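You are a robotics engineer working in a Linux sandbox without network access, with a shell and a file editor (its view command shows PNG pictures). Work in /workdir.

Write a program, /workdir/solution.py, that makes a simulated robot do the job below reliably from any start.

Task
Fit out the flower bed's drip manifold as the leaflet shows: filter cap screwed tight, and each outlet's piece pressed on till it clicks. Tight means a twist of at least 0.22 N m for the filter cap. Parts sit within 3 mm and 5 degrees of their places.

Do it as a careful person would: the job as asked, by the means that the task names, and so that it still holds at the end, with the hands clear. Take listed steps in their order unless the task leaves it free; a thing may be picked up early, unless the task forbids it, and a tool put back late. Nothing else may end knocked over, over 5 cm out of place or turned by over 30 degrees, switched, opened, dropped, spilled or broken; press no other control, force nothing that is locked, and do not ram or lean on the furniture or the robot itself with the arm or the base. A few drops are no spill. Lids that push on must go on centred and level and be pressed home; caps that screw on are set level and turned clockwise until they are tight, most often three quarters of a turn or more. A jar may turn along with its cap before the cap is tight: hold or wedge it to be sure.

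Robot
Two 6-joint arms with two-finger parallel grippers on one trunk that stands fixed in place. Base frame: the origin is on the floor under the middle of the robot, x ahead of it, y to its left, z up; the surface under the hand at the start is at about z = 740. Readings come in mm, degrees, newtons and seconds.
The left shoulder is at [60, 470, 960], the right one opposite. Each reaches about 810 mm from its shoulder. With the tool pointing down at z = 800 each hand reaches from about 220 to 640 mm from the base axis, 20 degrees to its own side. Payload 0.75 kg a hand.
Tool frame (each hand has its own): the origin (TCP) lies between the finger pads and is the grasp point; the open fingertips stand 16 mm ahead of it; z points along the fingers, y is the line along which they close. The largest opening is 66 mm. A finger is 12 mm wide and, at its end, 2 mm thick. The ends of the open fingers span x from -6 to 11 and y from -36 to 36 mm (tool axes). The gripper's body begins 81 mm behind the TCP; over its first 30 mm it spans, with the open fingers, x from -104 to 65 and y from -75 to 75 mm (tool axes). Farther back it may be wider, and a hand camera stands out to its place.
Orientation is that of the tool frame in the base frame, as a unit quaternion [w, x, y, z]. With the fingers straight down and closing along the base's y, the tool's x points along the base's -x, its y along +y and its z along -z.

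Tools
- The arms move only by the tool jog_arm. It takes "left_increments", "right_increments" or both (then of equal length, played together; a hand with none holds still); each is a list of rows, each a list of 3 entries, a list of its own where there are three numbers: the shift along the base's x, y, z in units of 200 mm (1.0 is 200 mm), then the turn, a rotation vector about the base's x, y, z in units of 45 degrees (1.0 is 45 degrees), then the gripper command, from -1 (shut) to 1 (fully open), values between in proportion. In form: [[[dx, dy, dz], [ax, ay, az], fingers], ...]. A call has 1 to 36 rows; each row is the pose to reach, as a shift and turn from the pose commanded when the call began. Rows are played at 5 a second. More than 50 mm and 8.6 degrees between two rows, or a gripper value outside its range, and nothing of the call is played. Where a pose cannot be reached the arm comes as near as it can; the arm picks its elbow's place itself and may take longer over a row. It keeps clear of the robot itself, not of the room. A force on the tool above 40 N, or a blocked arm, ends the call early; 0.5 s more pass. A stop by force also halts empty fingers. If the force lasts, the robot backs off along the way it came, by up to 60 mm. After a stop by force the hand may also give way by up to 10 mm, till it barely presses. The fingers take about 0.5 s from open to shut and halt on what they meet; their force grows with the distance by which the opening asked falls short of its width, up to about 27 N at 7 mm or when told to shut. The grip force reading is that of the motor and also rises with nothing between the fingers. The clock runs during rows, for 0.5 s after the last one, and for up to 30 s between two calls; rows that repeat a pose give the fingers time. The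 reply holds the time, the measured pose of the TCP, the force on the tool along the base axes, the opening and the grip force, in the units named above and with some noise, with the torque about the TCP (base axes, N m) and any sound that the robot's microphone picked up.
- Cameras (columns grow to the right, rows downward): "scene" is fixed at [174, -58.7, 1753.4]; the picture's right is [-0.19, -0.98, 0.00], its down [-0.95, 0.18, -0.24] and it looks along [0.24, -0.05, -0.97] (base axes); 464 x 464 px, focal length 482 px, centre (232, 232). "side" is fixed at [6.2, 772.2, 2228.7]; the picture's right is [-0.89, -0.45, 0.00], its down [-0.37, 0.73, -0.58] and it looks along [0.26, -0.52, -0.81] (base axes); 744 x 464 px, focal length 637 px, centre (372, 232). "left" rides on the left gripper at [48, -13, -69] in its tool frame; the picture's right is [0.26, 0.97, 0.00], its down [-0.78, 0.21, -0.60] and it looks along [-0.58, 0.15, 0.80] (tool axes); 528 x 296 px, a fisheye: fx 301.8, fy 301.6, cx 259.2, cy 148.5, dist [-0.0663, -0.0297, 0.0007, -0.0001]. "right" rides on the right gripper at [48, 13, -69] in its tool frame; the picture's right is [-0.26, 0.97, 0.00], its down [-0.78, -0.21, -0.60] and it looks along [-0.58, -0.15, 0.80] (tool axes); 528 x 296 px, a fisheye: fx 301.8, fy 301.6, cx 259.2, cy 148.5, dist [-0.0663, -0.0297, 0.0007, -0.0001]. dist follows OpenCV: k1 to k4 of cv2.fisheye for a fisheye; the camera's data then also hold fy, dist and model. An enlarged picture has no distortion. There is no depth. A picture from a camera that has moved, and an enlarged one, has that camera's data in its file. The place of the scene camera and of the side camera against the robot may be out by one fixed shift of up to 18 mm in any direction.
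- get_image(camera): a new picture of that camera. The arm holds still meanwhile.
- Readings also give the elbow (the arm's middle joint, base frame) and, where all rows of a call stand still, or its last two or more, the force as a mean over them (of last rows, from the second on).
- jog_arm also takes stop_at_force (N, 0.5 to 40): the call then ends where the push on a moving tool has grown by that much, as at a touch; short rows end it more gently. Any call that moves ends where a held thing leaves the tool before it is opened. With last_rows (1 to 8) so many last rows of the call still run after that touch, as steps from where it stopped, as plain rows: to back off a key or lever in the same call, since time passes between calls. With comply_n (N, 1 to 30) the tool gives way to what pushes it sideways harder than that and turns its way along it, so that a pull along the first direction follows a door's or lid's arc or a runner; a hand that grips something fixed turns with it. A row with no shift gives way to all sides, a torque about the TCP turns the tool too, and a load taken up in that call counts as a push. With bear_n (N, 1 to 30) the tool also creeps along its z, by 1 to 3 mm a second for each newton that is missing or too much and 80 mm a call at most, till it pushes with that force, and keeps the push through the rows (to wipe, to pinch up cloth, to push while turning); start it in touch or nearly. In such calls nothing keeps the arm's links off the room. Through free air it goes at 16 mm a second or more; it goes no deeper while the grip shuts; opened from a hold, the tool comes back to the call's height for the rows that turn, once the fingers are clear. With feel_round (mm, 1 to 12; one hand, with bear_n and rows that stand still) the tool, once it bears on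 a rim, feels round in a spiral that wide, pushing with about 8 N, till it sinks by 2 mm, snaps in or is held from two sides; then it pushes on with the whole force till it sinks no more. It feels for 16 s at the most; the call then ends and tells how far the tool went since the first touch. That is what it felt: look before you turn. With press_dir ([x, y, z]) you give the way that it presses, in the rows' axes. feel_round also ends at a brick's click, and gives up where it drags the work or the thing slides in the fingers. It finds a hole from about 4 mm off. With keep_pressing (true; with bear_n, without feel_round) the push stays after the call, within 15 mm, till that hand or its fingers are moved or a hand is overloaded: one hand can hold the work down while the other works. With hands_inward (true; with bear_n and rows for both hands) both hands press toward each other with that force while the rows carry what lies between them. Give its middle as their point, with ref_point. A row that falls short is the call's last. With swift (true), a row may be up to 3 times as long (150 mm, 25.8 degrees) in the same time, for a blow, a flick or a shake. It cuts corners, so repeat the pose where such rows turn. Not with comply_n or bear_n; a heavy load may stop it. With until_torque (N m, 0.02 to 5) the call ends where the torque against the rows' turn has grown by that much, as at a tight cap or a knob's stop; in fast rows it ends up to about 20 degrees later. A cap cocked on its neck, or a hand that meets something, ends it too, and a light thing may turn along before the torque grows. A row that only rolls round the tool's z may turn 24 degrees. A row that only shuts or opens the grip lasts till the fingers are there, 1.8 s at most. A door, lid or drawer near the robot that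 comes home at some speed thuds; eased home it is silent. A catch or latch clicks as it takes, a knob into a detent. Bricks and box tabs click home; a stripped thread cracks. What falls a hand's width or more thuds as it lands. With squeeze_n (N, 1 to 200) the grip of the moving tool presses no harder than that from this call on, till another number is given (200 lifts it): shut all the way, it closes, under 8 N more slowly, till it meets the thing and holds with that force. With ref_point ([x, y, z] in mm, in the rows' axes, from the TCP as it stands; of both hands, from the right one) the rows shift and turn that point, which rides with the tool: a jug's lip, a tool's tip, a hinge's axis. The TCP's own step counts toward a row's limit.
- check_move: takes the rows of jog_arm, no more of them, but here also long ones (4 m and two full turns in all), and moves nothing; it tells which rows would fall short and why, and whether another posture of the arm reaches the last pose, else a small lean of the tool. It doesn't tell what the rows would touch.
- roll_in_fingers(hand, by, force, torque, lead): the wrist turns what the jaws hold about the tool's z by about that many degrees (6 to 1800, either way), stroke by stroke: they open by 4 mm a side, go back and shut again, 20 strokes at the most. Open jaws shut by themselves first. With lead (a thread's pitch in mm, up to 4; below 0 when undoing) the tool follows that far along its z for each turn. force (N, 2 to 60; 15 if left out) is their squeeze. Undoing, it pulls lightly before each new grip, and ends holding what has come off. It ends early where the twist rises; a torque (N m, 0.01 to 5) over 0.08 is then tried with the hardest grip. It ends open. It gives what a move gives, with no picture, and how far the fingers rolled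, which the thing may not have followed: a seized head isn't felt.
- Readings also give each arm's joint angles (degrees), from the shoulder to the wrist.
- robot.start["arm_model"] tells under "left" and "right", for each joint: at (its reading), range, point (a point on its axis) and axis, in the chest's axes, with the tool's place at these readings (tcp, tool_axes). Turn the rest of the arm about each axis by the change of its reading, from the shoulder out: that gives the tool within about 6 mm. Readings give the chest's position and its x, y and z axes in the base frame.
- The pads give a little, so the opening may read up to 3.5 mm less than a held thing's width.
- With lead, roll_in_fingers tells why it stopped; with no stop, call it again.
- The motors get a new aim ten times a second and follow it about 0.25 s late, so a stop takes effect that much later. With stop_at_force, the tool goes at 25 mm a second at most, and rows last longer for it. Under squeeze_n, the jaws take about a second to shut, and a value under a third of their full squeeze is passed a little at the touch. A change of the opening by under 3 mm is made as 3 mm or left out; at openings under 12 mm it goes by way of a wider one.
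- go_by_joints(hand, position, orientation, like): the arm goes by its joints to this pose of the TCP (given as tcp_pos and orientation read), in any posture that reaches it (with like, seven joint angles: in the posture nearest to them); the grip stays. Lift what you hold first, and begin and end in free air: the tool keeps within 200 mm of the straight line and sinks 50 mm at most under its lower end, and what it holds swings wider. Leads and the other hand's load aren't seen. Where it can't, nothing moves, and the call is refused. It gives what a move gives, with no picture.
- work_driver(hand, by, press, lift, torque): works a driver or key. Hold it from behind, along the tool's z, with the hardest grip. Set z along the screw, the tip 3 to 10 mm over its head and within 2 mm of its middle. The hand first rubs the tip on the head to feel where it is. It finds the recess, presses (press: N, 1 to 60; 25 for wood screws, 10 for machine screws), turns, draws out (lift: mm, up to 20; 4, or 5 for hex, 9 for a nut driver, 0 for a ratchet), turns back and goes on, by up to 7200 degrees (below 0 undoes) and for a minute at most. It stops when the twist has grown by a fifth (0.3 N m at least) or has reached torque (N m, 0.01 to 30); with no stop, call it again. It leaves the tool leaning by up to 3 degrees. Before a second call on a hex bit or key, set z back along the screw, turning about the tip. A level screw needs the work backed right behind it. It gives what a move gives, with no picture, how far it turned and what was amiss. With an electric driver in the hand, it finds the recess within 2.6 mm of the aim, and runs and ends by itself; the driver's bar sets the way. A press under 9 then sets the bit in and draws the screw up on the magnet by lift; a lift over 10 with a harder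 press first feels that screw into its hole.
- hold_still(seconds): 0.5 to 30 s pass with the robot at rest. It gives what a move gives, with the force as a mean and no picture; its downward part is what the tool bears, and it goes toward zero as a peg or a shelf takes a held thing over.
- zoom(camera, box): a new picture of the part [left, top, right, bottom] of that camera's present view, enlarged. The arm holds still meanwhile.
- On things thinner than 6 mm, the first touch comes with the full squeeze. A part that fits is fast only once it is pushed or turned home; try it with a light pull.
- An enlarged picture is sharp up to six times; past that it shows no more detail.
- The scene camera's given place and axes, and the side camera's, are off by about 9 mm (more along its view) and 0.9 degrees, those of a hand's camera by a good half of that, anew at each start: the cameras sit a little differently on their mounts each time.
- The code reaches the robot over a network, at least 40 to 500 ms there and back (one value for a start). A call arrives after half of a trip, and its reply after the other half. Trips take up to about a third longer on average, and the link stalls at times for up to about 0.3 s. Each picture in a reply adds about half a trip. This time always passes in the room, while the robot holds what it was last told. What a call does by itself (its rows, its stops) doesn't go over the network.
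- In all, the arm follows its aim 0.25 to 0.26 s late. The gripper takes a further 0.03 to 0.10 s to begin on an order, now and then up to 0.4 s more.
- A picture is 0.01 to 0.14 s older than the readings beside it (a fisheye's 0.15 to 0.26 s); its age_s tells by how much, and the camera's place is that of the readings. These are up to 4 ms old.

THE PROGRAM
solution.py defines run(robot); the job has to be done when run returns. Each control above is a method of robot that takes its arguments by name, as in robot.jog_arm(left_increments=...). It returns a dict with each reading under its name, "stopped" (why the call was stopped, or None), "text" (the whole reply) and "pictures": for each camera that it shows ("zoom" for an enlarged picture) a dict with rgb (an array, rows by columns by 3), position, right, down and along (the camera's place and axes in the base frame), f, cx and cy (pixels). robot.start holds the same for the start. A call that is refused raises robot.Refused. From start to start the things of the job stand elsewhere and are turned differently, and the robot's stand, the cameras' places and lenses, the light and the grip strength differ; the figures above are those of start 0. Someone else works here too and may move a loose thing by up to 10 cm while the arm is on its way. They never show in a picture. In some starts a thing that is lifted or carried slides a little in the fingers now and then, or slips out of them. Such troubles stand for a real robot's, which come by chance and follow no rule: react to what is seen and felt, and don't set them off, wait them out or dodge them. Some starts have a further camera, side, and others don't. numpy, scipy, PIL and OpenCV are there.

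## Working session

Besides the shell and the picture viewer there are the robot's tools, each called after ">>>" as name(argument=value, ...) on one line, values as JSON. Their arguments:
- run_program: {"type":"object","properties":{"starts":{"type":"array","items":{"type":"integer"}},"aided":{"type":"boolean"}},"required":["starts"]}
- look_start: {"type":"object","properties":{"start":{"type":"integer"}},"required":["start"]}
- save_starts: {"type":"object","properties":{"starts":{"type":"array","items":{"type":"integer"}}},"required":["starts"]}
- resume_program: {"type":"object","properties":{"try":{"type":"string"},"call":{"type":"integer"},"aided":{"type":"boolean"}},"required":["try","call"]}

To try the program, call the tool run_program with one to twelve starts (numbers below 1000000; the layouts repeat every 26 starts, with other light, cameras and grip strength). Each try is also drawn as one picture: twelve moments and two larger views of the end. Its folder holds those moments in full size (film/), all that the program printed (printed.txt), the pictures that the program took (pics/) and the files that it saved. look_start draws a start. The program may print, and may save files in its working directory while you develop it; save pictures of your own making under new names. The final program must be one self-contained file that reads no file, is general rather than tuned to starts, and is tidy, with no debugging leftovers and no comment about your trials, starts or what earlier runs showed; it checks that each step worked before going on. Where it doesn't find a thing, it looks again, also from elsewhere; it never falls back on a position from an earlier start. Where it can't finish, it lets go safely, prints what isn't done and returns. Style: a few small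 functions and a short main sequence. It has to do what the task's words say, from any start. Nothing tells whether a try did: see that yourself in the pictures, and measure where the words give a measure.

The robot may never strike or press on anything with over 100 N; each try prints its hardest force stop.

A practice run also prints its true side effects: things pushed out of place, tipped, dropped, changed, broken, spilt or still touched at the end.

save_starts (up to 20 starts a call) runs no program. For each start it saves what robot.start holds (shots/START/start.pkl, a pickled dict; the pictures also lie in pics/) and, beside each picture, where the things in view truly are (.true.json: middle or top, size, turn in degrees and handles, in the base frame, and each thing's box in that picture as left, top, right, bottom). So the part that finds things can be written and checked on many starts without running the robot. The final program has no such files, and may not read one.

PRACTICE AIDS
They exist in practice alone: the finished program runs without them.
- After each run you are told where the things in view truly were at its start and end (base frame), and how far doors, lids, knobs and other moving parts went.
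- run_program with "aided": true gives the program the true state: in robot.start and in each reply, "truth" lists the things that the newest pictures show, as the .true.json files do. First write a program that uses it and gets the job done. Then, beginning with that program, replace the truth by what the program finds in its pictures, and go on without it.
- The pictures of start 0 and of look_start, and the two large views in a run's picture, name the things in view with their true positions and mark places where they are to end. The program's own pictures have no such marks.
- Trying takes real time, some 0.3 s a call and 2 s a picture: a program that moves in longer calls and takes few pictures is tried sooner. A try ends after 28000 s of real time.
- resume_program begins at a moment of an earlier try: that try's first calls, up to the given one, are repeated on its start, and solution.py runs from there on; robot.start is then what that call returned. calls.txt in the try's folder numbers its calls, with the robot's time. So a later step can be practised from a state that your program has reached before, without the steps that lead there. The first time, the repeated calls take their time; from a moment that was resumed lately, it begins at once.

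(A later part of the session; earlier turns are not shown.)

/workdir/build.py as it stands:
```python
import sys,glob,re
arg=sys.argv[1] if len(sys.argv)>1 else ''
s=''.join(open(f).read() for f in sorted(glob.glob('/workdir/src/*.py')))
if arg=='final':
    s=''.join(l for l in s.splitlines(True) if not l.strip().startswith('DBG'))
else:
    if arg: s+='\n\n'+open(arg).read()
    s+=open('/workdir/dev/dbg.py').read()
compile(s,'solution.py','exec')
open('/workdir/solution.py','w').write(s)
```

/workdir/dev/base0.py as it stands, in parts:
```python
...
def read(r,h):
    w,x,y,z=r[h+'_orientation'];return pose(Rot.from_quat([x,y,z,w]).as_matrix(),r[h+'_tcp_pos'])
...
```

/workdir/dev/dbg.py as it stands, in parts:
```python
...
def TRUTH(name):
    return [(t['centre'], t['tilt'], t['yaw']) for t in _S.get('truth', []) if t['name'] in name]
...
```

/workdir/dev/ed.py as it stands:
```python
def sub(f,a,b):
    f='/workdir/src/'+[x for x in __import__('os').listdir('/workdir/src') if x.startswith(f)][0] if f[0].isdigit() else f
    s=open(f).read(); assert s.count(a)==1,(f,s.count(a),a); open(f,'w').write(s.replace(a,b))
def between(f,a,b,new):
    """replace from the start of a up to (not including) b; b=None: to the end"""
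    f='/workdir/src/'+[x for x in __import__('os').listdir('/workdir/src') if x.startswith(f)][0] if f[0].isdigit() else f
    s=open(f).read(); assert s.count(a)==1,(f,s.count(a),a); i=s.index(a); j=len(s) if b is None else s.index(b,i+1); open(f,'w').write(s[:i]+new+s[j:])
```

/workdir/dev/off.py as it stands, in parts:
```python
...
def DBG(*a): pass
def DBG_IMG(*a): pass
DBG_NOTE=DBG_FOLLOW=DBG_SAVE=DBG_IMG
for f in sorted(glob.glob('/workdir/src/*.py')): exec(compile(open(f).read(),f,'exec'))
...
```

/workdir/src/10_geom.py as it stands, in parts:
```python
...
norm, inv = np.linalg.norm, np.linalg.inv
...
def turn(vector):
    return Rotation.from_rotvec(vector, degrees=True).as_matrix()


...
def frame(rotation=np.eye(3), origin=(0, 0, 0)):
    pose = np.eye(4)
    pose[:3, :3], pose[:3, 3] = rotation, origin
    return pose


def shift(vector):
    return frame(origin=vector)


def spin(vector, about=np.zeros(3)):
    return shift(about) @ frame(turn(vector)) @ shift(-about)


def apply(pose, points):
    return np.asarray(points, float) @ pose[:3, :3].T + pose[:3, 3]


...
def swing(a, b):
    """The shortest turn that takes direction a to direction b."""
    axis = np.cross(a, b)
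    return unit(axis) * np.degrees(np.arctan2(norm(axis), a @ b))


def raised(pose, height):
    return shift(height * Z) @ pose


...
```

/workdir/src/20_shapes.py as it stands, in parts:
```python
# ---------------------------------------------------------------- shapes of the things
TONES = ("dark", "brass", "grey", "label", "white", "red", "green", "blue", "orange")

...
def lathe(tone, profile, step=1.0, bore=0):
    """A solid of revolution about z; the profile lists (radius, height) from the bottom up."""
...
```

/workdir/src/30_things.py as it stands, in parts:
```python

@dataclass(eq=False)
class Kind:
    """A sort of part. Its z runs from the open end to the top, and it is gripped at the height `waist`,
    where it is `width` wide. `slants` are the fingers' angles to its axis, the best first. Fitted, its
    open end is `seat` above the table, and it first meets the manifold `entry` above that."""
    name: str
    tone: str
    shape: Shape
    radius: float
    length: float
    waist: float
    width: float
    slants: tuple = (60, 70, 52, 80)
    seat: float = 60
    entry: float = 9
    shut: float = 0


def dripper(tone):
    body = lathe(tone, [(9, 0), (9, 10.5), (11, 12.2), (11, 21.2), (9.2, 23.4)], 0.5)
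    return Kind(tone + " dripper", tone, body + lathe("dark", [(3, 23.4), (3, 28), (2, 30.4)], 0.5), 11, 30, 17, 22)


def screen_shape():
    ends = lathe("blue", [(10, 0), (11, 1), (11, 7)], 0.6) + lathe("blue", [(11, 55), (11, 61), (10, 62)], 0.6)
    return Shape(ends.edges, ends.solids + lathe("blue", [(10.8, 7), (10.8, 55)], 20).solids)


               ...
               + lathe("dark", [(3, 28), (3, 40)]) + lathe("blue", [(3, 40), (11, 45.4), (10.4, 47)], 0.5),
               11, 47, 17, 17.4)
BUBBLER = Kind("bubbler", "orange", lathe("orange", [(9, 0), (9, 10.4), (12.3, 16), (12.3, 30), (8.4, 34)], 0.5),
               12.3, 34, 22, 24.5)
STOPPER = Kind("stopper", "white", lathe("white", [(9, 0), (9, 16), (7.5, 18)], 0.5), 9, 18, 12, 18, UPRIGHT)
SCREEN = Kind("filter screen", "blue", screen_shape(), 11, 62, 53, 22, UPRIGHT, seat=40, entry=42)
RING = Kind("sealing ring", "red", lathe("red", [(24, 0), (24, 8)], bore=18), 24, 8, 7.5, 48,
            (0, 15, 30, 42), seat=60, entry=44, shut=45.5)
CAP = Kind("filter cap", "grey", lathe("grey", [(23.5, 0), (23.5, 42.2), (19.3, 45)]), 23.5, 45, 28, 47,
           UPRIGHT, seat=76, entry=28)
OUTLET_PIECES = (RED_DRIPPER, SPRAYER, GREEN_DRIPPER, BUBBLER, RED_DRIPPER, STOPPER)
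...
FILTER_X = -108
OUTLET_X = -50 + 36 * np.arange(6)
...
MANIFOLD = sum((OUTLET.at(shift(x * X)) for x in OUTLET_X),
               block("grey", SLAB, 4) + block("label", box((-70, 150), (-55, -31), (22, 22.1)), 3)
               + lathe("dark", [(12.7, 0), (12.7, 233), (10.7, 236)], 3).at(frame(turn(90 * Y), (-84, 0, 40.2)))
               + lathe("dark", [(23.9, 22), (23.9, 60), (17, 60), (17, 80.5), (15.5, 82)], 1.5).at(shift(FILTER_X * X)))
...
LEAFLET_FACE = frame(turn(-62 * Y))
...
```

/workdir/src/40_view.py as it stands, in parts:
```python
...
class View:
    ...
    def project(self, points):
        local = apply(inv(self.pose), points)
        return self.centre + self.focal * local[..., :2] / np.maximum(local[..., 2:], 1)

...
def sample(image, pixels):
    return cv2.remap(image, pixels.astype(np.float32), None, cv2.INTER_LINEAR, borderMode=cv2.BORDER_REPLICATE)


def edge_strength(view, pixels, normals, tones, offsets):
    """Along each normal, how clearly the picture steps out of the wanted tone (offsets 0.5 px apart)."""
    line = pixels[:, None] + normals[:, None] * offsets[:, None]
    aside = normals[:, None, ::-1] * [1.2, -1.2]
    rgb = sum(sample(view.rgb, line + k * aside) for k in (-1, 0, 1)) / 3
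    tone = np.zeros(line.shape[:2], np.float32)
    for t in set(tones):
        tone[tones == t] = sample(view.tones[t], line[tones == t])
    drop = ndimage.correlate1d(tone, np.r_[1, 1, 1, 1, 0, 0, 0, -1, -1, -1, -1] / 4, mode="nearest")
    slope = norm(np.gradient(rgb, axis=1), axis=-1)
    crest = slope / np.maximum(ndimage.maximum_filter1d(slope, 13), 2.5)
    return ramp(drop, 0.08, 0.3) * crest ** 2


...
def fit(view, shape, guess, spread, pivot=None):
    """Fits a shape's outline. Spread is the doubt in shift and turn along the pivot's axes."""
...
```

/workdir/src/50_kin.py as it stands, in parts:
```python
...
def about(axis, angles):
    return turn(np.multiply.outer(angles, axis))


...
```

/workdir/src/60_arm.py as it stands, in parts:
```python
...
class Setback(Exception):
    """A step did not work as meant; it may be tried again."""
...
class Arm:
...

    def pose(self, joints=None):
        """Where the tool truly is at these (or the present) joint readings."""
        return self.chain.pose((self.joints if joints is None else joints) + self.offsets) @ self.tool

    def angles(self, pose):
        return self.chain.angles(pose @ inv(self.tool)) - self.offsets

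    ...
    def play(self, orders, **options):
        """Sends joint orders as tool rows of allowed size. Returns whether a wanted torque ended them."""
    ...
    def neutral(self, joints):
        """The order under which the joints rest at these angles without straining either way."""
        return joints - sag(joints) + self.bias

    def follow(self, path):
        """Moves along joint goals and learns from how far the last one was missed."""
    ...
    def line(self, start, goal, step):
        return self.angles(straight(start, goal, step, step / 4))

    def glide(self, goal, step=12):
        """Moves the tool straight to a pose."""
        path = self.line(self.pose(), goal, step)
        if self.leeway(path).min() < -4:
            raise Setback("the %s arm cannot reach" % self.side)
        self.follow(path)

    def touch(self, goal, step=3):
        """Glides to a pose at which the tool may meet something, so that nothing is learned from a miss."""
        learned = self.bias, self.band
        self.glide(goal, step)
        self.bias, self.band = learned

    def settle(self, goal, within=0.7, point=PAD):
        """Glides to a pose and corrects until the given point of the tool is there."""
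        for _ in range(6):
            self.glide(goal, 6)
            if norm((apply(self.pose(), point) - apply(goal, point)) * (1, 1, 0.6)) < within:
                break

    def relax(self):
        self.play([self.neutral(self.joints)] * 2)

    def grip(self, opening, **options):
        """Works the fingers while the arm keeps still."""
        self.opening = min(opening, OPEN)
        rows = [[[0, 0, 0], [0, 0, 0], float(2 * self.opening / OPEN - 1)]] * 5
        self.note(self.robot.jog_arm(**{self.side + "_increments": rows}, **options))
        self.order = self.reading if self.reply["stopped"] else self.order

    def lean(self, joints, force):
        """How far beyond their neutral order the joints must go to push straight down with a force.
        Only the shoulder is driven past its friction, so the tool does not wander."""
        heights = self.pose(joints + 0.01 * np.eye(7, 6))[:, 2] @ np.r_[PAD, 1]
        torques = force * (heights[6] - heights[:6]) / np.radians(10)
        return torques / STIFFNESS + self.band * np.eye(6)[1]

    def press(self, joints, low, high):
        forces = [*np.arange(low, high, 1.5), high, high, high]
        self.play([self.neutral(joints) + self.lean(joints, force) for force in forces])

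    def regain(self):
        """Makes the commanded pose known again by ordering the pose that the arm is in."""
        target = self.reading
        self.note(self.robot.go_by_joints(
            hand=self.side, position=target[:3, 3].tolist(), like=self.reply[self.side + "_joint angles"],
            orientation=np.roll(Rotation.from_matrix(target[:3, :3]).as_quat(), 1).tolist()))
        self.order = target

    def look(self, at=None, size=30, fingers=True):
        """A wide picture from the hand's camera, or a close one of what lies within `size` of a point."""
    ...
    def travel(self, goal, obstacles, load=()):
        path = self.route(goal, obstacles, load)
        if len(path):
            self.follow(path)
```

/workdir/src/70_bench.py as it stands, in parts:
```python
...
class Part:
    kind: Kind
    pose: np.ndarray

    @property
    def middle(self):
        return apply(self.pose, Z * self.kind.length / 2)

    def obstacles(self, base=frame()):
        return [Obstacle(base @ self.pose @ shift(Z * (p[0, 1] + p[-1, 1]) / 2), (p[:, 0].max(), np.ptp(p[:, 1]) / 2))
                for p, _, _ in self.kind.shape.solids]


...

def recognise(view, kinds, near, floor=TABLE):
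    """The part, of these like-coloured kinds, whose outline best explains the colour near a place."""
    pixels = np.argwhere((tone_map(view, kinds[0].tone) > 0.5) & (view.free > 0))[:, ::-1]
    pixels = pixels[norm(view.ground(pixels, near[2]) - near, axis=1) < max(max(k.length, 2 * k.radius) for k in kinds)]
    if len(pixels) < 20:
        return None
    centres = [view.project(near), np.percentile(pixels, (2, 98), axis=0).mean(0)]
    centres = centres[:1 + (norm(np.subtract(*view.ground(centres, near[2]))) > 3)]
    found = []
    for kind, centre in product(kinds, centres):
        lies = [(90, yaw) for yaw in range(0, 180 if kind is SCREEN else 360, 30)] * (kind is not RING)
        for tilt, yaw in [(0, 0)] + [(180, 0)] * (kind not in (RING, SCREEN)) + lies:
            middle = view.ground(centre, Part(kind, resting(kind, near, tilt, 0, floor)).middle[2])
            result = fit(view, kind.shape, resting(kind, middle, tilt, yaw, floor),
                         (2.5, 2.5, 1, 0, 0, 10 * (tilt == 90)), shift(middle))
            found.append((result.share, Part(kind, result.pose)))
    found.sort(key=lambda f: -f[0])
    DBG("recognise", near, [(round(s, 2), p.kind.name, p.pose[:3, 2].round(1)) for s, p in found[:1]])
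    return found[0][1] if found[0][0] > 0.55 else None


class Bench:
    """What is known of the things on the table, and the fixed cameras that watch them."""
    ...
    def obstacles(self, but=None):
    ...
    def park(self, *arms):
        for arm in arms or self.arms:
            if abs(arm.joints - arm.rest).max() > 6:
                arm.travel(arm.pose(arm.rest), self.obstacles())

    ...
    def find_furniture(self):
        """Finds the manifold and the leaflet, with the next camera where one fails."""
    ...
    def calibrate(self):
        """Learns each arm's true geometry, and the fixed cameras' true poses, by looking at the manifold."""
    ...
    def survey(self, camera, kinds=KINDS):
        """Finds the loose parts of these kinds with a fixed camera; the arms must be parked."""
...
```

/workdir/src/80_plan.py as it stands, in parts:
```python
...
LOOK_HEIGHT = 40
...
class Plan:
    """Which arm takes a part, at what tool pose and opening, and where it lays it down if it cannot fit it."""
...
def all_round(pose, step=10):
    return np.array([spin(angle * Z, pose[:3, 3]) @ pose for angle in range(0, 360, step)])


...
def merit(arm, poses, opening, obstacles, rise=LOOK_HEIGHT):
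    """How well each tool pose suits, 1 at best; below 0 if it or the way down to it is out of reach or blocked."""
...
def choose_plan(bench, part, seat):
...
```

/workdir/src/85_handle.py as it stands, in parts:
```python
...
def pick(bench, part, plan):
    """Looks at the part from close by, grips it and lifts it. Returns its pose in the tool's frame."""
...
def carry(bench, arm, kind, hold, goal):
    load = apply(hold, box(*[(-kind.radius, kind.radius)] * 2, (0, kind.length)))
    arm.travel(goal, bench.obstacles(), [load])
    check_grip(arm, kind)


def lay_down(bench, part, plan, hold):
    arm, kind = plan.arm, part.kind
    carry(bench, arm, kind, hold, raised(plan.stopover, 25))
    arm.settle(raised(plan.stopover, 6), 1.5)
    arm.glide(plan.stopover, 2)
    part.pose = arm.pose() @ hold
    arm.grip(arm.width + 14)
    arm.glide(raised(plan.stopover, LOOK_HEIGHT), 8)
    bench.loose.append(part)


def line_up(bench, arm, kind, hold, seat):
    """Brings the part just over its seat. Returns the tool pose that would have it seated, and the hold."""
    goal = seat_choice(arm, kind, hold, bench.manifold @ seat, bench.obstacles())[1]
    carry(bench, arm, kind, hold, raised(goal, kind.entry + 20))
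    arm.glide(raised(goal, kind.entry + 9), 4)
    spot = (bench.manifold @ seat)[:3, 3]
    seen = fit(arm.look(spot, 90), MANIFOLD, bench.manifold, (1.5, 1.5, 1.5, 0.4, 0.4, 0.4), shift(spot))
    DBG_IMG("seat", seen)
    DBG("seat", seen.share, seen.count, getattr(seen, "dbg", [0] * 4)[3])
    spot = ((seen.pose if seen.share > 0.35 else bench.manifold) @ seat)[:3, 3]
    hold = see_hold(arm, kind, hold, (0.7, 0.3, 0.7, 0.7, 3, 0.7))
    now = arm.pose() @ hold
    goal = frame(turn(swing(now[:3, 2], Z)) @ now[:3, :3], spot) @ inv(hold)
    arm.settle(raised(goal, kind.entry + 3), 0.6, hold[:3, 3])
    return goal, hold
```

View /workdir/v/a.png

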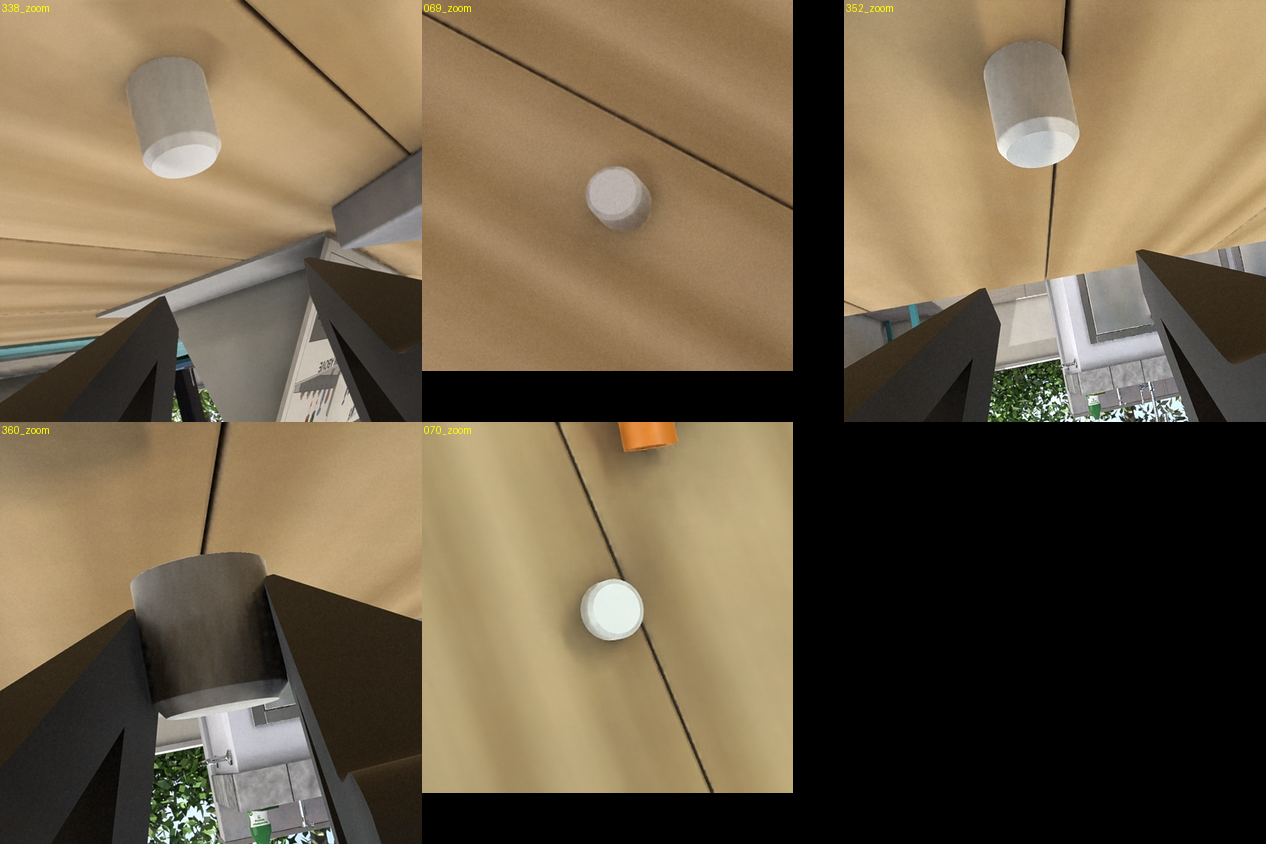

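```bash
cd /workdir && python3 - <<'E'
exec(open('dev/ed.py').read())
sub('20','"blue", "orange")','"blue", "orange", "any")')
between('40','    tone = np.zeros(line.shape[:2]','    slope = norm','''    tone = np.zeros(line.shape[:2], np.float32)
    for t in set(tones) - {len(view.tones)}:
        tone[tones == t] = sample(view.tones[t], line[tones == t])
    step = np.r_[1, 1, 1, 1, 0, 0, 0, -1, -1, -1, -1] / 4
    contrast = norm(ndimage.correlate1d(np.log(rgb + 8), step, 1, mode="nearest"), axis=-1)
    drop = np.where(tones[:, None] < len(view.tones), ndimage.correlate1d(tone, step, mode="nearest"), 1.5 * contrast)
''')
sub('30','lathe("white", [(9, 0), (9, 16)','lathe("any", [(9, 0), (9, 16)')
sub('70','''def recognise(''','''def gapes(view, part):
    """Whether a standing part shows its dark, open end on top."""
    top = part.middle + Z * part.kind.length / 2
    rim = top + about(Z, np.arange(0, 360, 30)) @ X * 0.8 * part.kind.radius
    shades = sample(view.rgb, view.project(np.vstack([top, rim]))[None])[0].sum(1)
    return shades[0] < 0.75 * np.median(shades[1:])


def recognise(''')
sub('70','''            found.append((result.share, Part(kind, result.pose)))
''','''            part = Part(kind, result.pose)
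            if tilt == 90 or kind not in (CAP, STOPPER) or gapes(view, part) == (tilt == 180):
                found.append((result.share, part))
''')
between('85','def lay_down','def line_up','''def let_go(arm, kind, rise):
    """Opens the fingers just clear of the part and lifts them straight up."""
    arm.relax()
    arm.grip(max(arm.width + 9, 2 * kind.radius + 7))
    arm.glide(raised(arm.pose(), rise), 5)


def lay_down(bench, part, plan, hold):
    arm, kind = plan.arm, part.kind
    carry(bench, arm, kind, hold, raised(plan.stopover, 25))
    arm.settle(raised(plan.stopover, 6), 1.5)
    arm.touch(plan.stopover, 2)
    part.pose = arm.pose() @ hold
    let_go(arm, kind, LOOK_HEIGHT)
    bench.loose.append(part)


''')
open('src/90_job.py','w').write('''

# ---------------------------------------------------------------- fitting a part
def set_on(bench, arm, kind, hold, seat):
    """Lowers the held part onto its seat and lets go of it there."""
    for _ in range(4):
        goal, hold = line_up(bench, arm, kind, hold, seat)
        for height in kind.stages:
            arm.touch(raised(goal, height))
            proud = ((arm.pose() - goal) @ hold)[2, 3] - height
            DBG("lower", kind.name, height, ((arm.pose() - goal) @ hold)[:3, 3], "w", arm.width)
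            if proud > 3.5:
                break
        else:
            let_go(arm, kind, kind.length - kind.waist + 25)
            return
        arm.touch(raised(goal, kind.entry + 9))
    raise Setback("the %s does not go onto its seat" % kind.name)


def best_pose(bench, poses, opening, obstacles, rise):
    """The arm and the one of these (liking, tool pose) pairs that suit best; an arm that is out is preferred."""
    liking, poses = (np.array(column) for column in zip(*poses))
    plans = []
    for arm in bench.arms:
        scores = liking * merit(arm, poses, opening, obstacles, rise) * (0.6 if arm.parked else 1)
        plans.append(Plan(scores.max(), arm, poses[scores.argmax()], opening))
    plan = max(plans, key=lambda plan: plan.merit)
    if plan.merit <= 0:
        raise Setback("no arm reaches the seat")
    return plan


def press_home(bench, part):
    """Presses on the part's top with the fingertips, ever harder, until it clicks."""
    kind = part.kind
    top = apply(bench.manifold @ part.pose, kind.face * Z)
    poses = [(1 - slant / 120, pose @ shift((-4.5 if slant == 0 else -9, 0, -16)))
             for slant in UPRIGHT for pose in all_round(frame(turn((180 - slant) * Y), top))]
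    plan = best_pose(bench, [(a, raised(p, 1)) for a, p in poses], kind.span, bench.obstacles(but=part), 20)
    arm, goal = plan.arm, raised(plan.pick, -1)
    bench.park(*(other for other in bench.arms if other is not arm))
    arm.opening = 44
    arm.travel(raised(goal, 20), bench.obstacles())
    seen = fit(arm.look(top - 10 * Z, 45), kind.shape, bench.manifold @ part.pose, (1.5, 1.5, 1, 1, 1, 0))
    DBG_IMG("top", seen)
    DBG("top", kind.name, seen.share, getattr(seen, "dbg", [0] * 4)[3], "slant", np.degrees(np.arccos(-goal[2, 2])))
    goal = shift(apply(seen.pose, kind.face * Z) - top) @ goal
    arm.opening = kind.span
    arm.settle(raised(goal, kind.length - kind.face + 4), 0.8)
    clicks = arm.clicks
    arm.touch(raised(goal, -1), 2)
    joints = arm.joints
    for low, high in ((1, 7), (7, 11), (11, 16), (16, 22), (22, 29)):
        arm.press(joints, low, high)
        DBG("press", high, (arm.pose() - goal)[:3, 3], arm.reply.get(arm.side + "_mean force"))
        if arm.clicks > clicks:
            break
    DBG_LOOK(arm, top)
    arm.touch(raised(goal, 25), 5)
''')
sub('60','''    def pose(self, joints=None):''','''    @property
    def parked(self):
        return abs(self.joints - self.rest).max() < 6

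    def pose(self, joints=None):''')
sub('70','if abs(arm.joints - arm.rest).max() > 6:','if not arm.parked:')
between('30','@dataclass(eq=False)','def screen_shape','''@dataclass(eq=False)
class Kind:
    """A sort of part. Its z runs from the open end to the top."""
    name: str
    tone: str
    shape: Shape
    radius: float
    length: float
    waist: float                        # the height at which it is gripped
    width: float                        # its width there
    face: float                         # the height of the face that the fingertips press on
    slants: tuple = (60, 70, 52, 80)    # the fingers' angles to its axis, the best first
    seat: float = 60                    # the height of its open end over the table when it is set on
    entry: float = 9                    # how far above that it first meets the manifold
    stages: tuple = (1.2,)              # the heights over the seat by which it is lowered
    shut: float = 0                     # the opening that is asked for to hold it
    span: float = 0                     # the opening with which it is pressed


def dripper(tone):
    body = lathe(tone, [(9, 0), (9, 10.5), (11, 12.2), (11, 21.2), (9.2, 23.4)], 0.5)
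    nozzle = lathe("dark", [(3, 23.4), (3, 28), (2, 30.4)], 0.5)
    return Kind(tone + " dripper", tone, body + nozzle, 11, 30, 17, 22, 23.4, span=10)


''')
sub('30','11, 47, 17, 17.4)','11, 47, 17, 17.4, 47)')
sub('30','12.3, 34, 22, 24.5)','12.3, 34, 22, 24.5, 34)')
sub('30','9, 18, 12, 18, UPRIGHT)','9, 18, 12, 18, 18, UPRIGHT)')
sub('30','11, 62, 53, 22, UPRIGHT, seat=40, entry=42)','11, 62, 53, 22, 62, UPRIGHT, 40, 42, (32, 1))')
sub('30','''24, 8, 7.5, 48,
            (0, 15, 30, 42), seat=60, entry=44, shut=45.5)''','''24, 8, 6.5, 48, 8,
            (0, 15, 30, 42), 60, 44, (25, 17, 3), shut=45.5, span=39)''')
sub('30','''23.5, 45, 28, 47,
           UPRIGHT, seat=76, entry=28)''','''23.5, 45, 28, 47, 45,
           UPRIGHT, 76, 28, (9, 0))''')
open('dev/dbg.py','a').write('''def DBG_LOOK(arm, at):
    arm.look(at, 50); DBG('LOOK', [(t['name'], t['centre'], t['tilt'], t['yaw']) for t in _S.get('truth', []) if norm(np.subtract(t['centre'], at)[:2]) < 15])
''')
E
cat > dev/m_x.py <<'E'
def run(robot):
    bench = Bench(robot)
    for arm in bench.arms: arm.regain()
    bench.park(); bench.find_furniture()
    bench.look("scene", apply(bench.leaflet @ LEAFLET_FACE, (141, 0, 0)), 230)
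    bench.calibrate()
    bench.loose = bench.survey("scene")
    for kind, x in [(SCREEN, FILTER_X), (RING, FILTER_X), (CAP, FILTER_X), *zip(OUTLET_PIECES, OUTLET_X)]:
      try:
        part = [p for p in bench.loose if p.kind is kind][0]; seat = shift((x, 0, kind.seat))
        for _ in range(3):
            plan = choose_plan(bench, part, bench.manifold @ seat); arm = plan.arm
            DBG("PLAN", kind.name, arm.side, plan.merit, plan.stopover is not None)
            hold = pick(bench, part, plan)
            if plan.stopover is None: break
            lay_down(bench, part, plan, hold)
        set_on(bench, arm, kind, hold, seat)
        part = Part(kind, seat); bench.fitted.append(part)
        DBG_LOOK(arm, apply(bench.manifold, part.middle))
        if kind in OUTLET_PIECES: press_home(bench, part)
        if kind is CAP: screw(bench, arm, part)
        DBG_LOOK(arm, apply(bench.manifold, part.middle)); DBG("TRUTH", TRUTH("drip manifold"))
      except Setback as e:
        print(kind.name, e); DBG("SETBACK", e); arm.regain(); arm.grip(55); arm.glide(raised(arm.pose(), 45), 8)

def screw(bench, arm, part):
    top = apply(bench.manifold @ part.pose, 45 * Z)
    seen = fit(arm.look(top - 10 * Z, 60), MANIFOLD, bench.manifold, (1.5, 1.5, 1, .3, .3, .3), shift(top))
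    top = apply(seen.pose @ part.pose, 45 * Z)
    q = arm.angles(frame(turn(180 * Y), top - 4 * Z)); sense = arm.chain.sense[5]
    DBG('screw', q, sense, seen.share)
    q[5] = -100 * sense; start = arm.pose(q); start = frame(turn(swing(start[:3, 2], -Z)) @ start[:3, :3], top - 4 * Z)
    arm.opening = 60
    arm.travel(raised(start, 30), bench.obstacles()); arm.settle(start, .6, np.zeros(3))
    hits = 0
    for stroke in range(5):
        arm.grip(0); base = arm.pose(); z = 0
        for k in range(5):
            base[2, 3] = arm.pose()[2, 3]
            path = arm.angles(np.array([spin(-a * Z, base[:3, 3]) @ base for a in np.linspace(40 * k, 40 * k + 40, 6)[1:]]))
            orders = [arm.neutral(j) + arm.lean(j, 2) for j in path]
            stop = arm.play(orders + orders[-1:] * 2, until_torque=0.25 + .1 * hits)
            DBG('turn', stroke, k, arm.pose()[:3, 3] - start[:3, 3], arm.joints[5], 'M', arm.reply[arm.side + '_moment'], arm.reply[arm.side + '_wrist_force'], arm.width, stop)
            DBG_LOOK(arm, top)
            hits += stop
            if hits > 2: break
        arm.relax(); arm.grip(60)
        if hits > 2: break
        arm.follow(arm.angles(np.array([spin(-a * Z, start[:3, 3]) @ start for a in np.linspace(200, 0, 27)[1:]])))
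    arm.glide(raised(arm.pose(), 40), 6)
E
python3 build.py dev/m_x.py; sed -i 's/DBG_NOTE=DBG_FOLLOW/DBG_LOOK=DBG_NOTE=DBG_FOLLOW/' dev/off.py; cat dev/t_plan.py; time python3 dev/t_plan.py | cut -c1-200
```

```text
exec(open('/workdir/dev/off.py').read())
for s in range(26):
    b=true_bench(s);out=[];t0=time.time()
    for kind,x in STEPS_:
        ps=[p for p in b.loose if p.kind is kind]
        if not ps: out.append('?');continue
        p=ps[0];seat=b.manifold@shift((x,0,kind.seat));txt=''
        for k in range(3):
            try: pl=choose_plan(b,p,seat)
            except Setback as e: txt+='FAIL '+str(e);break
            hold=inv(pl.pick)@p.pose
            if pl.stopover is None: txt+='%s%d:%.2f'%(pl.arm.side[0],round(np.degrees(np.arccos(np.clip(-hold[2,2],-1,1)))),pl.merit);break
            txt+='[%s t%d sk%.1f %.2f]'%(pl.arm.side[0],round(np.degrees(np.arccos(np.clip(-pl.pick[2,2],-1,1)))),abs(hold[1,2]),pl.merit);p.pose=pl.stopover@hold
        out.append(txt);b.loose.remove(p);b.fitted.append(Part(kind,shift((x,0,kind.seat))))
    print(s,' '.join(out),'%.0fs'%(time.time()-t0),flush=True)
0 l15:0.38 l15:0.12 l30:0.53 [r t20 sk1.0 0.18]r60:0.71 [r t20 sk0.0 0.45]r60:0.69 r80:0.51 r60:0.80 r80:0.44 r0:0.58 6s
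1 l0:0.56 l0:0.22 l0:0.88 r52:0.39 r60:0.44 r52:0.48 [r t0 sk0.0 0.47]r60:0.63 r52:0.53 r30:0.26 6s
2 l0:0.66 l0:0.20 l0:0.91 r52:0.25 r60:0.25 [l t35 sk1.0 0.15]l60:0.62 l60:0.43 r70:0.27 l15:0.33 10s
3 l0:0.65 l0:0.22 l15:0.64 [r t0 sk0.0 0.51]r60:0.59 r60:0.50 [r t0 sk0.0 0.49]r60:0.70 l52:0.23 r60:0.72 r0:0.60 6s
4 l0:0.53 l0:0.16 l15:0.74 r60:0.39 r60:0.51 r60:0.53 [r t20 sk0.0 0.49]r60:0.74 [r t35 sk0.3 0.17]r60:0.68 FAIL no arm can take the stopper 7s
5 l0:0.61 l0:0.22 l0:0.90 [l t20 sk0.0 0.06]l60:0.75 [r t35 sk1.0 0.06]l60:0.66 r70:0.28 r60:0.64 r60:0.44 r15:0.35 8s
6 [l t0 sk0.0 0.18]r30:0.22 [l t20 sk0.0 0.04]r30:0.07 [l t0 sk0.0 0.35]r30:0.47 [r t0 sk0.0 0.46]r52:0.56 r60:0.39 [r t0 sk0.0 0.48]r52:0.56 [r t20 sk0.0 0.52]r60:0.69 [r t20 sk0.0 0.32]r60:0.58 r30:
7 [l t0 sk0.0 0.51]r0:0.64 [l t20 sk0.0 0.10]r0:0.23 [l t0 sk0.0 0.61]r0:0.86 r60:0.75 [r t20 sk0.0 0.58]r60:0.74 r52:0.45 r60:0.68 [r t20 sk0.0 0.39]r60:0.66 r30:0.30 11s
8 [l t20 sk0.0 0.28]r15:0.42 [l t0 sk0.0 0.09]r15:0.12 [l t20 sk0.0 0.32]r15:0.69 [r t20 sk0.0 0.32]r60:0.75 [r t35 sk0.0 0.29]r60:0.76 r60:0.73 r60:0.83 [r t20 sk0.0 0.27]r52:0.57 r30:0.21 12s
9 l15:0.44 l0:0.15 l15:0.76 r70:0.39 r52:0.45 r80:0.34 r60:0.50 [r t0 sk0.0 0.65]r60:0.73 r15:0.55 7s
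10 l30:0.27 l30:0.09 l30:0.62 r52:0.37 r52:0.41 r70:0.34 r60:0.50 r60:0.72 r15:0.51 6s
11 l0:0.49 l0:0.18 l0:0.78 r60:0.41 r60:0.58 l80:0.18 [r t0 sk0.0 0.56]r60:0.77 [r t0 sk0.0 0.57]r60:0.72 r0:0.57 7s
12 [l t20 sk0.0 0.34]r0:0.57 l42:0.05 l42:0.20 r60:0.28 [r t0 sk0.0 0.56]r52:0.67 [r t45 sk1.0 0.07]r60:0.64 r60:0.54 [r t0 sk0.0 0.59]r60:0.66 r15:0.49 10s
13 l0:0.63 l0:0.24 l0:0.88 [r t35 sk0.0 0.18]l60:0.62 [r t0 sk0.0 0.45]l60:0.65 [l t35 sk0.0 0.09]l60:0.74 l60:0.61 [r t45 sk0.5 0.05]l70:0.49 r42:0.14 8s
14 l0:0.59 l0:0.17 l15:0.75 r60:0.73 r80:0.46 [r t0 sk0.0 0.36]r60:0.64 r60:0.54 r60:0.31 r42:0.19 7s
15 l30:0.25 l15:0.12 l30:0.41 r60:0.72 [r t20 sk1.0 0.20]r60:0.62 r60:0.47 r60:0.39 r60:0.09 r42:0.07 8s
16 l15:0.41 l0:0.20 l0:0.78 [r t20 sk0.0 0.34]r60:0.63 r60:0.68 [l t0 sk0.0 0.36]r60:0.56 [r t0 sk0.0 0.72]r60:0.79 r60:0.73 FAIL no arm can take the stopper 7s
17 r15:0.34 [l t0 sk0.0 0.08]r15:0.11 r15:0.68 r60:0.63 r80:0.23 r70:0.26 [r t0 sk0.0 0.42]l60:0.68 [r t20 sk0.0 0.17]l70:0.53 [r t0 sk0.0 0.39]l0:0.55 12s
18 l15:0.27 l0:0.23 l15:0.68 r60:0.43 r60:0.26 [r t20 sk0.0 0.19]l80:0.36 FAIL no arm can take the bubbler [r t35 sk0.5 0.01]l52:0.07 [r t0 sk0.0 0.07]l30:0.09 14s
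19 l15:0.44 l15:0.12 l15:0.70 [r t20 sk0.0 0.43]r60:0.68 r60:0.55 r70:0.42 r60:0.26 r60:0.01 FAIL no arm reaches the seat 6s
20 l15:0.44 l15:0.08 l15:0.74 r60:0.59 r70:0.32 r60:0.63 r60:0.70 r60:0.64 r15:0.50 4s
21 [l t20 sk0.0 0.36]r0:0.66 [l t0 sk0.0 0.16]r0:0.21 [l t0 sk0.0 0.61]r0:0.85 r60:0.66 r52:0.59 [r t35 sk0.3 0.04]r60:0.63 r52:0.40 [r t0 sk0.0 0.24]l60:0.48 r30:0.18 11s
22 l0:0.61 l0:0.21 l15:0.73 r80:0.38 r70:0.44 [r t20 sk0.0 0.27]r70:0.45 [r t0 sk0.0 0.34]r60:0.43 [r t35 sk0.5 0.00]l60:0.12 r52:0.04 11s
23 l0:0.64 l0:0.23 l0:0.88 [r t0 sk0.0 0.41]l60:0.61 [r t20 sk0.0 0.34]l60:0.63 r70:0.21 r60:0.31 [r t0 sk0.0 0.50]r60:0.60 r15:0.35 11s
24 l0:0.60 l30:0.08 l15:0.76 [r t35 sk0.0 0.32]r60:0.71 r60:0.60 r80:0.37 [r t20 sk0.0 0.25]r60:0.52 r60:0.22 r42:0.12 9s
25 l30:0.26 l30:0.09 [r t52 sk0.0 0.00]l30:0.59 [r t35 sk1.0 0.10]r60:0.56 r70:0.49 r70:0.52 r60:0.80 [r t0 sk0.0 0.59]r60:0.72 r15:0.51 6s
real	3m57.009s
user	4m5.503s
sys	0m2.054s
```

>>> run_program(starts=[1,20], aided=true)

```text
start 1: the program ran to its end; ended at 907 s after 426 calls; force stops 0; side effects: none; picture: runs/015_start1/film.png
truly, at the start (base frame, mm): drip manifold middle [519.0, 42.0, 781.0], turned -62.0 degrees; filter screen middle [560.0, 257.0, 771.0], turned -57.0 degrees; sealing ring middle [464.0, 260.0, 744.0], turned -85.0 degrees; filter cap middle [464.0, 350.0, 762.0], turned 119.0 degrees; dripper middle [449.0, -383.0, 751.0], turned 114.0 degrees; sprayer middle [344.0, -264.0, 750.0], turned 168.0 degrees; dripper middle [490.0, -233.0, 751.0], turned 79.0 degrees; bubbler middle [334.0, -13.0, 752.0], turned -22.0 degrees; dripper middle [403.0, -241.0, 751.0], turned -20.0 degrees; stopper middle [625.0, -211.0, 749.0], turned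 79.0 degrees
truly, at the end (base frame, mm): drip manifold middle [519.0, 42.0, 781.0], turned -62.0 degrees; filter screen middle [469.0, 138.0, 811.0], turned -95.0 degrees; sealing ring middle [464.0, 260.0, 744.0], turned -85.0 degrees; filter cap middle [468.0, 138.0, 831.0], turned 2.0 degrees; dripper middle [495.0, 86.0, 815.0], turned -102.0 degrees; sprayer middle [512.0, 55.0, 824.0], turned -115.0 degrees; dripper middle [529.0, 23.0, 815.0], turned -95.0 degrees; bubbler middle [546.0, -9.0, 817.0], turned -118.0 degrees; dripper middle [563.0, -41.0, 815.0], turned -120.0 degrees; stopper middle [579.0, -73.0, 809.0], turned 70.0 degrees; manifold leaflet middle [790.0, 157.0, 873.0], turned -99.0 degrees
sealing ring the sealing ring is not seen in the fingers

start 20: the program ran to its end; ended at 901 s after 421 calls; force stops 0; side effects: none; picture: runs/015_start20/film.png
truly, at the start (base frame, mm): drip manifold middle [434.0, -87.0, 781.0], turned -28.0 degrees; filter screen middle [311.0, 124.0, 771.0], turned -32.0 degrees; sealing ring middle [573.0, 125.0, 744.0], turned -158.0 degrees; filter cap middle [436.0, 121.0, 762.0], turned 6.0 degrees; dripper middle [511.0, -257.0, 751.0], turned -50.0 degrees; sprayer middle [572.0, -355.0, 750.0], turned 61.0 degrees; dripper middle [477.0, -330.0, 751.0], turned -83.0 degrees; bubbler middle [507.0, -430.0, 752.0], turned -103.0 degrees; dripper middle [429.0, -347.0, 751.0], turned 159.0 degrees; stopper middle [471.0, -488.0, 749.0], turned -169.0 degrees
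truly, at the end (base frame, mm): drip manifold middle [434.0, -88.0, 781.0], turned -28.0 degrees; filter screen middle [338.0, -36.0, 811.0], turned 50.0 degrees; sealing ring middle [573.0, 125.0, 744.0], turned -154.0 degrees; filter cap middle [339.0, -37.0, 831.0], turned 35.0 degrees; dripper middle [390.0, -64.0, 815.0], turned -67.0 degrees; sprayer middle [421.0, -81.0, 824.0], turned -107.0 degrees; dripper middle [453.0, -98.0, 815.0], turned -97.0 degrees; bubbler middle [485.0, -115.0, 817.0], turned -88.0 degrees; dripper middle [517.0, -132.0, 815.0], turned -96.0 degrees; stopper middle [548.0, -149.0, 809.0], turned -3.0 degrees; manifold leaflet middle [778.0, -103.0, 873.0], turned -82.0 degrees
sealing ring the sealing ring is not seen in the fingers
```

```bash
cd /workdir; grep -v " mv " runs/015_start1/log.txt | sed -n '/PLAN filter screen/,/PLAN sprayer/p' | grep -v TRUTH | sed "s/('filter screen', [^)]*), //" | cut -c1-190
```

```text
#57 124s PLAN filter screen left 0.56 False
#59 148s pick filter screen 0.59 [ 0.2  -0.09 -0.04  0.    0.    0.  ]
#64 157s hold filter screen 0.72 112.81 [-0.06 -0.01  0.12 -1.49 -0.43 -0.07] width 20.40
#67 164s seat 0.59 193.94 [-0.22 -0.17  0.54 -0.16  0.46  0.09]
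#68 164s hold filter screen 0.83 130.99 [ 0.12 -0.04 -0.1   0.06  0.41  0.02] width 20.40
#71 171s lower filter screen 32 [-0.52  0.36 30.82] w 20.40
#72 175s lower filter screen 1 [0.42 0.42 0.94] w 20.40
#76 181s LOOK [('filter screen', [469.0, 138.0, 811.0], 0, -95.0)]
#77 181s LOOK [('filter screen', [469.0, 138.0, 811.0], 0, -95.0)]
#77 181s PLAN sealing ring left 0.22 False
#79 187s pick sealing ring 0.89 [0.34 0.54 0.64 0.   0.   0.  ]
#84 197s hold sealing ring 0.02 4.52 [-0.63  0.   -0.13 -0.17  0.05 -0.  ] width 45.40
#84 197s SETBACK the sealing ring is not seen in the fingers
#87 203s PLAN filter cap left 0.88 False
#89 211s pick filter cap 0.68 [-0.96  0.4  -0.85  0.    0.    0.  ]
#94 220s hold filter cap 0.73 120.17 [ 0.14 -0.05 -0.6  -0.06 -0.18  0.09] width 44.80
#98 232s seat 0.46 161.79 [ 0.17 -0.01  0.64 -0.22  0.46  0.13]
#99 232s hold filter cap 0.55 90.39 [-0.08  0.06  0.05 -0.19  0.5  -0.01] width 44.80
#103 242s lower filter cap 9 [ 1.37 -0.14  9.69] w 44.80
#104 244s lower filter cap 0 [0.87 0.21 0.38] w 44.50
#108 250s LOOK [('filter cap', [469.0, 138.0, 839.0], 0, -80.0)]
#109 250s screw [38.51 40.05 68.29  1.85 71.38 41.25] -1.00 0.37
#113 261s turn 0 0 [ 0.57 -0.55 -1.59] 60.79 M [-0.04, -0.29, 0.05] [3.3, -3.6, 9.2] 44.60 False
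#114 261s LOOK [('filter cap', [469.0, 138.0, 839.0], 0, -120.0)]
#115 264s turn 0 1 [ 0.22 -0.6  -1.9 ] 20.77 M [-0.56, -0.26, 0.04] [-7.9, 6.5, 4.1] 44.60 False
#116 264s LOOK [('filter cap', [469.0, 138.0, 839.0], 0, -159.0)]
#117 267s turn 0 2 [ 0.03 -0.4  -2.22] -19.65 M [-0.02, -0.46, 0.04] [-9.3, 6.1, 5.5] 44.60 False
#118 267s LOOK [('filter cap', [469.0, 138.0, 838.0], 0, 161.0)]
#119 270s turn 0 3 [-0.18 -0.34 -2.53] -60.07 M [-0.12, -0.66, 0.03] [-17.2, 12.6, 3.6] 44.60 False
#120 270s LOOK [('filter cap', [469.0, 138.0, 838.0], 0, 120.0)]
#121 272s turn 0 4 [ 0.07 -0.18 -2.73] -99.73 M [-0.27, -0.61, 0.07] [-17.7, 13.1, 2.6] 44.60 False
#122 272s LOOK [('filter cap', [469.0, 138.0, 838.0], 0, 81.0)]
#127 287s turn 1 0 [ 0.86 -0.55 -0.2 ] 60.33 M [0.22, -0.12, 0.03] [3.9, -5.3, 9.5] 45.00 False
#128 287s LOOK [('filter cap', [469.0, 138.0, 837.0], 0, 41.0)]
#129 290s turn 1 1 [ 0.5  -1.1  -0.52] 20.30 M [0.21, -0.03, 0.06] [3.5, -4.6, 9.5] 45.00 False
#130 290s LOOK [('filter cap', [469.0, 138.0, 837.0], 0, 1.0)]
#131 293s turn 1 2 [-0.08 -0.7  -0.83] -20.04 M [0.2, 0.06, 0.04] [-4.9, 1.8, 6.4] 45.00 False
#132 293s LOOK [('filter cap', [469.0, 138.0, 837.0], 0, -39.0)]
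#133 296s turn 1 3 [-0.29 -0.43 -1.44] -60.31 M [-0.09, -0.5, 0.04] [-15.2, 9.9, 4.3] 45.00 False
#134 296s LOOK [('filter cap', [469.0, 138.0, 836.0], 0, -80.0)]
#135 299s turn 1 4 [-0.02 -0.06 -1.73] -99.93 M [-0.54, -0.36, 0.14] [-16.5, 12.8, 2.7] 44.90 False
#136 299s LOOK [('filter cap', [469.0, 138.0, 836.0], 0, -120.0)]
#141 314s turn 2 0 [ 1.05 -0.64 -0.83] 60.32 M [0.13, -0.08, 0.04] [-2.1, 1.8, 5.9] 45.80 False
#142 314s LOOK [('filter cap', [469.0, 137.0, 836.0], 0, -159.0)]
#143 316s turn 2 1 [ 0.89 -0.89 -0.94] 19.88 M [0.21, -0.07, 0.04] [1.1, -1.5, 6.9] 45.80 False
#144 316s LOOK [('filter cap', [469.0, 138.0, 835.0], 0, 161.0)]
#145 319s turn 2 2 [ 0.35 -0.9  -1.13] -19.47 M [-0.05, 0.19, 0.09] [-5.5, 3.7, 5.6] 45.80 False
#146 319s LOOK [('filter cap', [469.0, 137.0, 835.0], 0, 121.0)]
#147 322s turn 2 3 [ 0.13 -1.05 -1.82] -59.76 M [-0.36, -0.47, 0.12] [-16.4, 12.0, 2.5] 45.80 False
#148 322s LOOK [('filter cap', [469.0, 137.0, 835.0], 0, 81.0)]
#149 325s turn 2 4 [-0.01 -0.48 -2.31] -99.35 M [-0.49, -0.43, 0.1] [-15.3, 10.3, 2.8] 45.80 False
#150 325s LOOK [('filter cap', [469.0, 137.0, 834.0], 0, 41.0)]
#155 340s turn 3 0 [-0.54 -0.83 -0.61] 60.61 M [-0.54, -0.33, 0.12] [-11.1, 8.7, 4.8] 44.50 False
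#156 340s LOOK [('filter cap', [468.0, 138.0, 834.0], 0, 2.0)]
#157 343s turn 3 1 [-0.58 -0.37 -1.33] 20.38 M [0.22, 0.26, -0.03] [3.3, -3.2, 11.9] 44.50 False
#158 343s LOOK [('filter cap', [468.0, 138.0, 834.0], 0, -38.0)]
#159 346s turn 3 2 [-0.37  0.2  -1.43] -20.29 M [-0.05, -0.44, 0.05] [-10.6, 7.7, 4.6] 44.50 False
#160 346s LOOK [('filter cap', [468.0, 138.0, 833.0], 0, -78.0)]
#161 349s turn 3 3 [-0.25  0.28 -1.62] -60.03 M [-0.15, -0.6, 0.06] [-16.6, 11.8, 5.2] 44.50 False
#162 349s LOOK [('filter cap', [468.0, 138.0, 833.0], 0, -118.0)]
#163 352s turn 3 4 [-0.02  0.33 -1.82] -100.08 M [0.12, -0.21, 0.06] [-10.4, 7.3, 4.3] 44.50 False
#164 352s LOOK [('filter cap', [468.0, 138.0, 833.0], 0, -158.0)]
#169 367s turn 4 0 [ 0.66 -0.45 -0.61] 60.27 M [0.14, 0.03, 0.02] [-0.1, -1.3, 8.5] 45.30 False
#170 367s LOOK [('filter cap', [468.0, 138.0, 832.0], 0, 162.0)]
#171 370s turn 4 1 [ 0.51 -0.9  -1.12] 20.32 M [-0.08, 0.25, 0.06] [1.7, -0.9, 7.5] 45.20 False
#172 370s LOOK [('filter cap', [468.0, 138.0, 832.0], 0, 122.0)]
#173 372s turn 4 2 [-0.16 -1.   -1.43] -19.69 M [0.02, 0.36, 0.04] [1.0, -2.6, 6.6] 45.20 False
#174 372s LOOK [('filter cap', [468.0, 138.0, 832.0], 0, 82.0)]
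#175 375s turn 4 3 [-0.56 -0.44 -1.62] -59.84 M [-0.37, -0.44, 0.09] [-17.4, 13.2, 3.7] 45.20 False
#176 375s LOOK [('filter cap', [468.0, 138.0, 831.0], 0, 42.0)]
#177 378s turn 4 4 [-0.71  0.13 -2.01] -99.83 M [-0.51, -0.41, 0.13] [-17.5, 13.4, 2.3] 45.20 False
#178 378s LOOK [('filter cap', [468.0, 138.0, 831.0], 0, 2.0)]
#183 392s LOOK [('filter cap', [468.0, 138.0, 831.0], 0, 2.0)]
#183 392s PLAN red dripper right 0.39 False
#186 407s pick red dripper 0.98 [ 3.43  3.58  0.74 -0.   -0.   -0.36]
#193 420s hold red dripper 0.94 182.16 [-0.12 -0.17 -0.84  0.15  0.54  0.09] width 20.50
#197 432s seat 0.61 227.07 [ 0.51  0.17  1.8  -0.32  0.1   0.19]
#198 432s hold red dripper 0.75 144.96 [-0.02  0.06 -0.05 -0.04 -0.22  0.1 ] width 20.50
#203 442s lower red dripper 1.20 [0.15 1.31 2.27] w 20.50
#207 448s LOOK [('dripper', [496.0, 87.0, 816.0], 0, -103.0)]
#211 466s top red dripper 0.83 [-0.16 -0.58  1.36 -0.01 -0.3   0.  ] slant 15.00
#216 477s press 7 [ 0.13  0.11 -0.39] [2.92, -2.68, 13.17]
#217 479s TEXT left ['heard: snap']
#217 479s press 11 [-0.25  0.32 -1.39] [-6.19, 4.46, 12.62]
#218 479s LOOK [('dripper', [495.0, 87.0, 815.0], 1, -102.0)]
#220 483s LOOK [('dripper', [495.0, 86.0, 815.0], 0, -102.0)]
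#220 483s PLAN sprayer right 0.45 False
```

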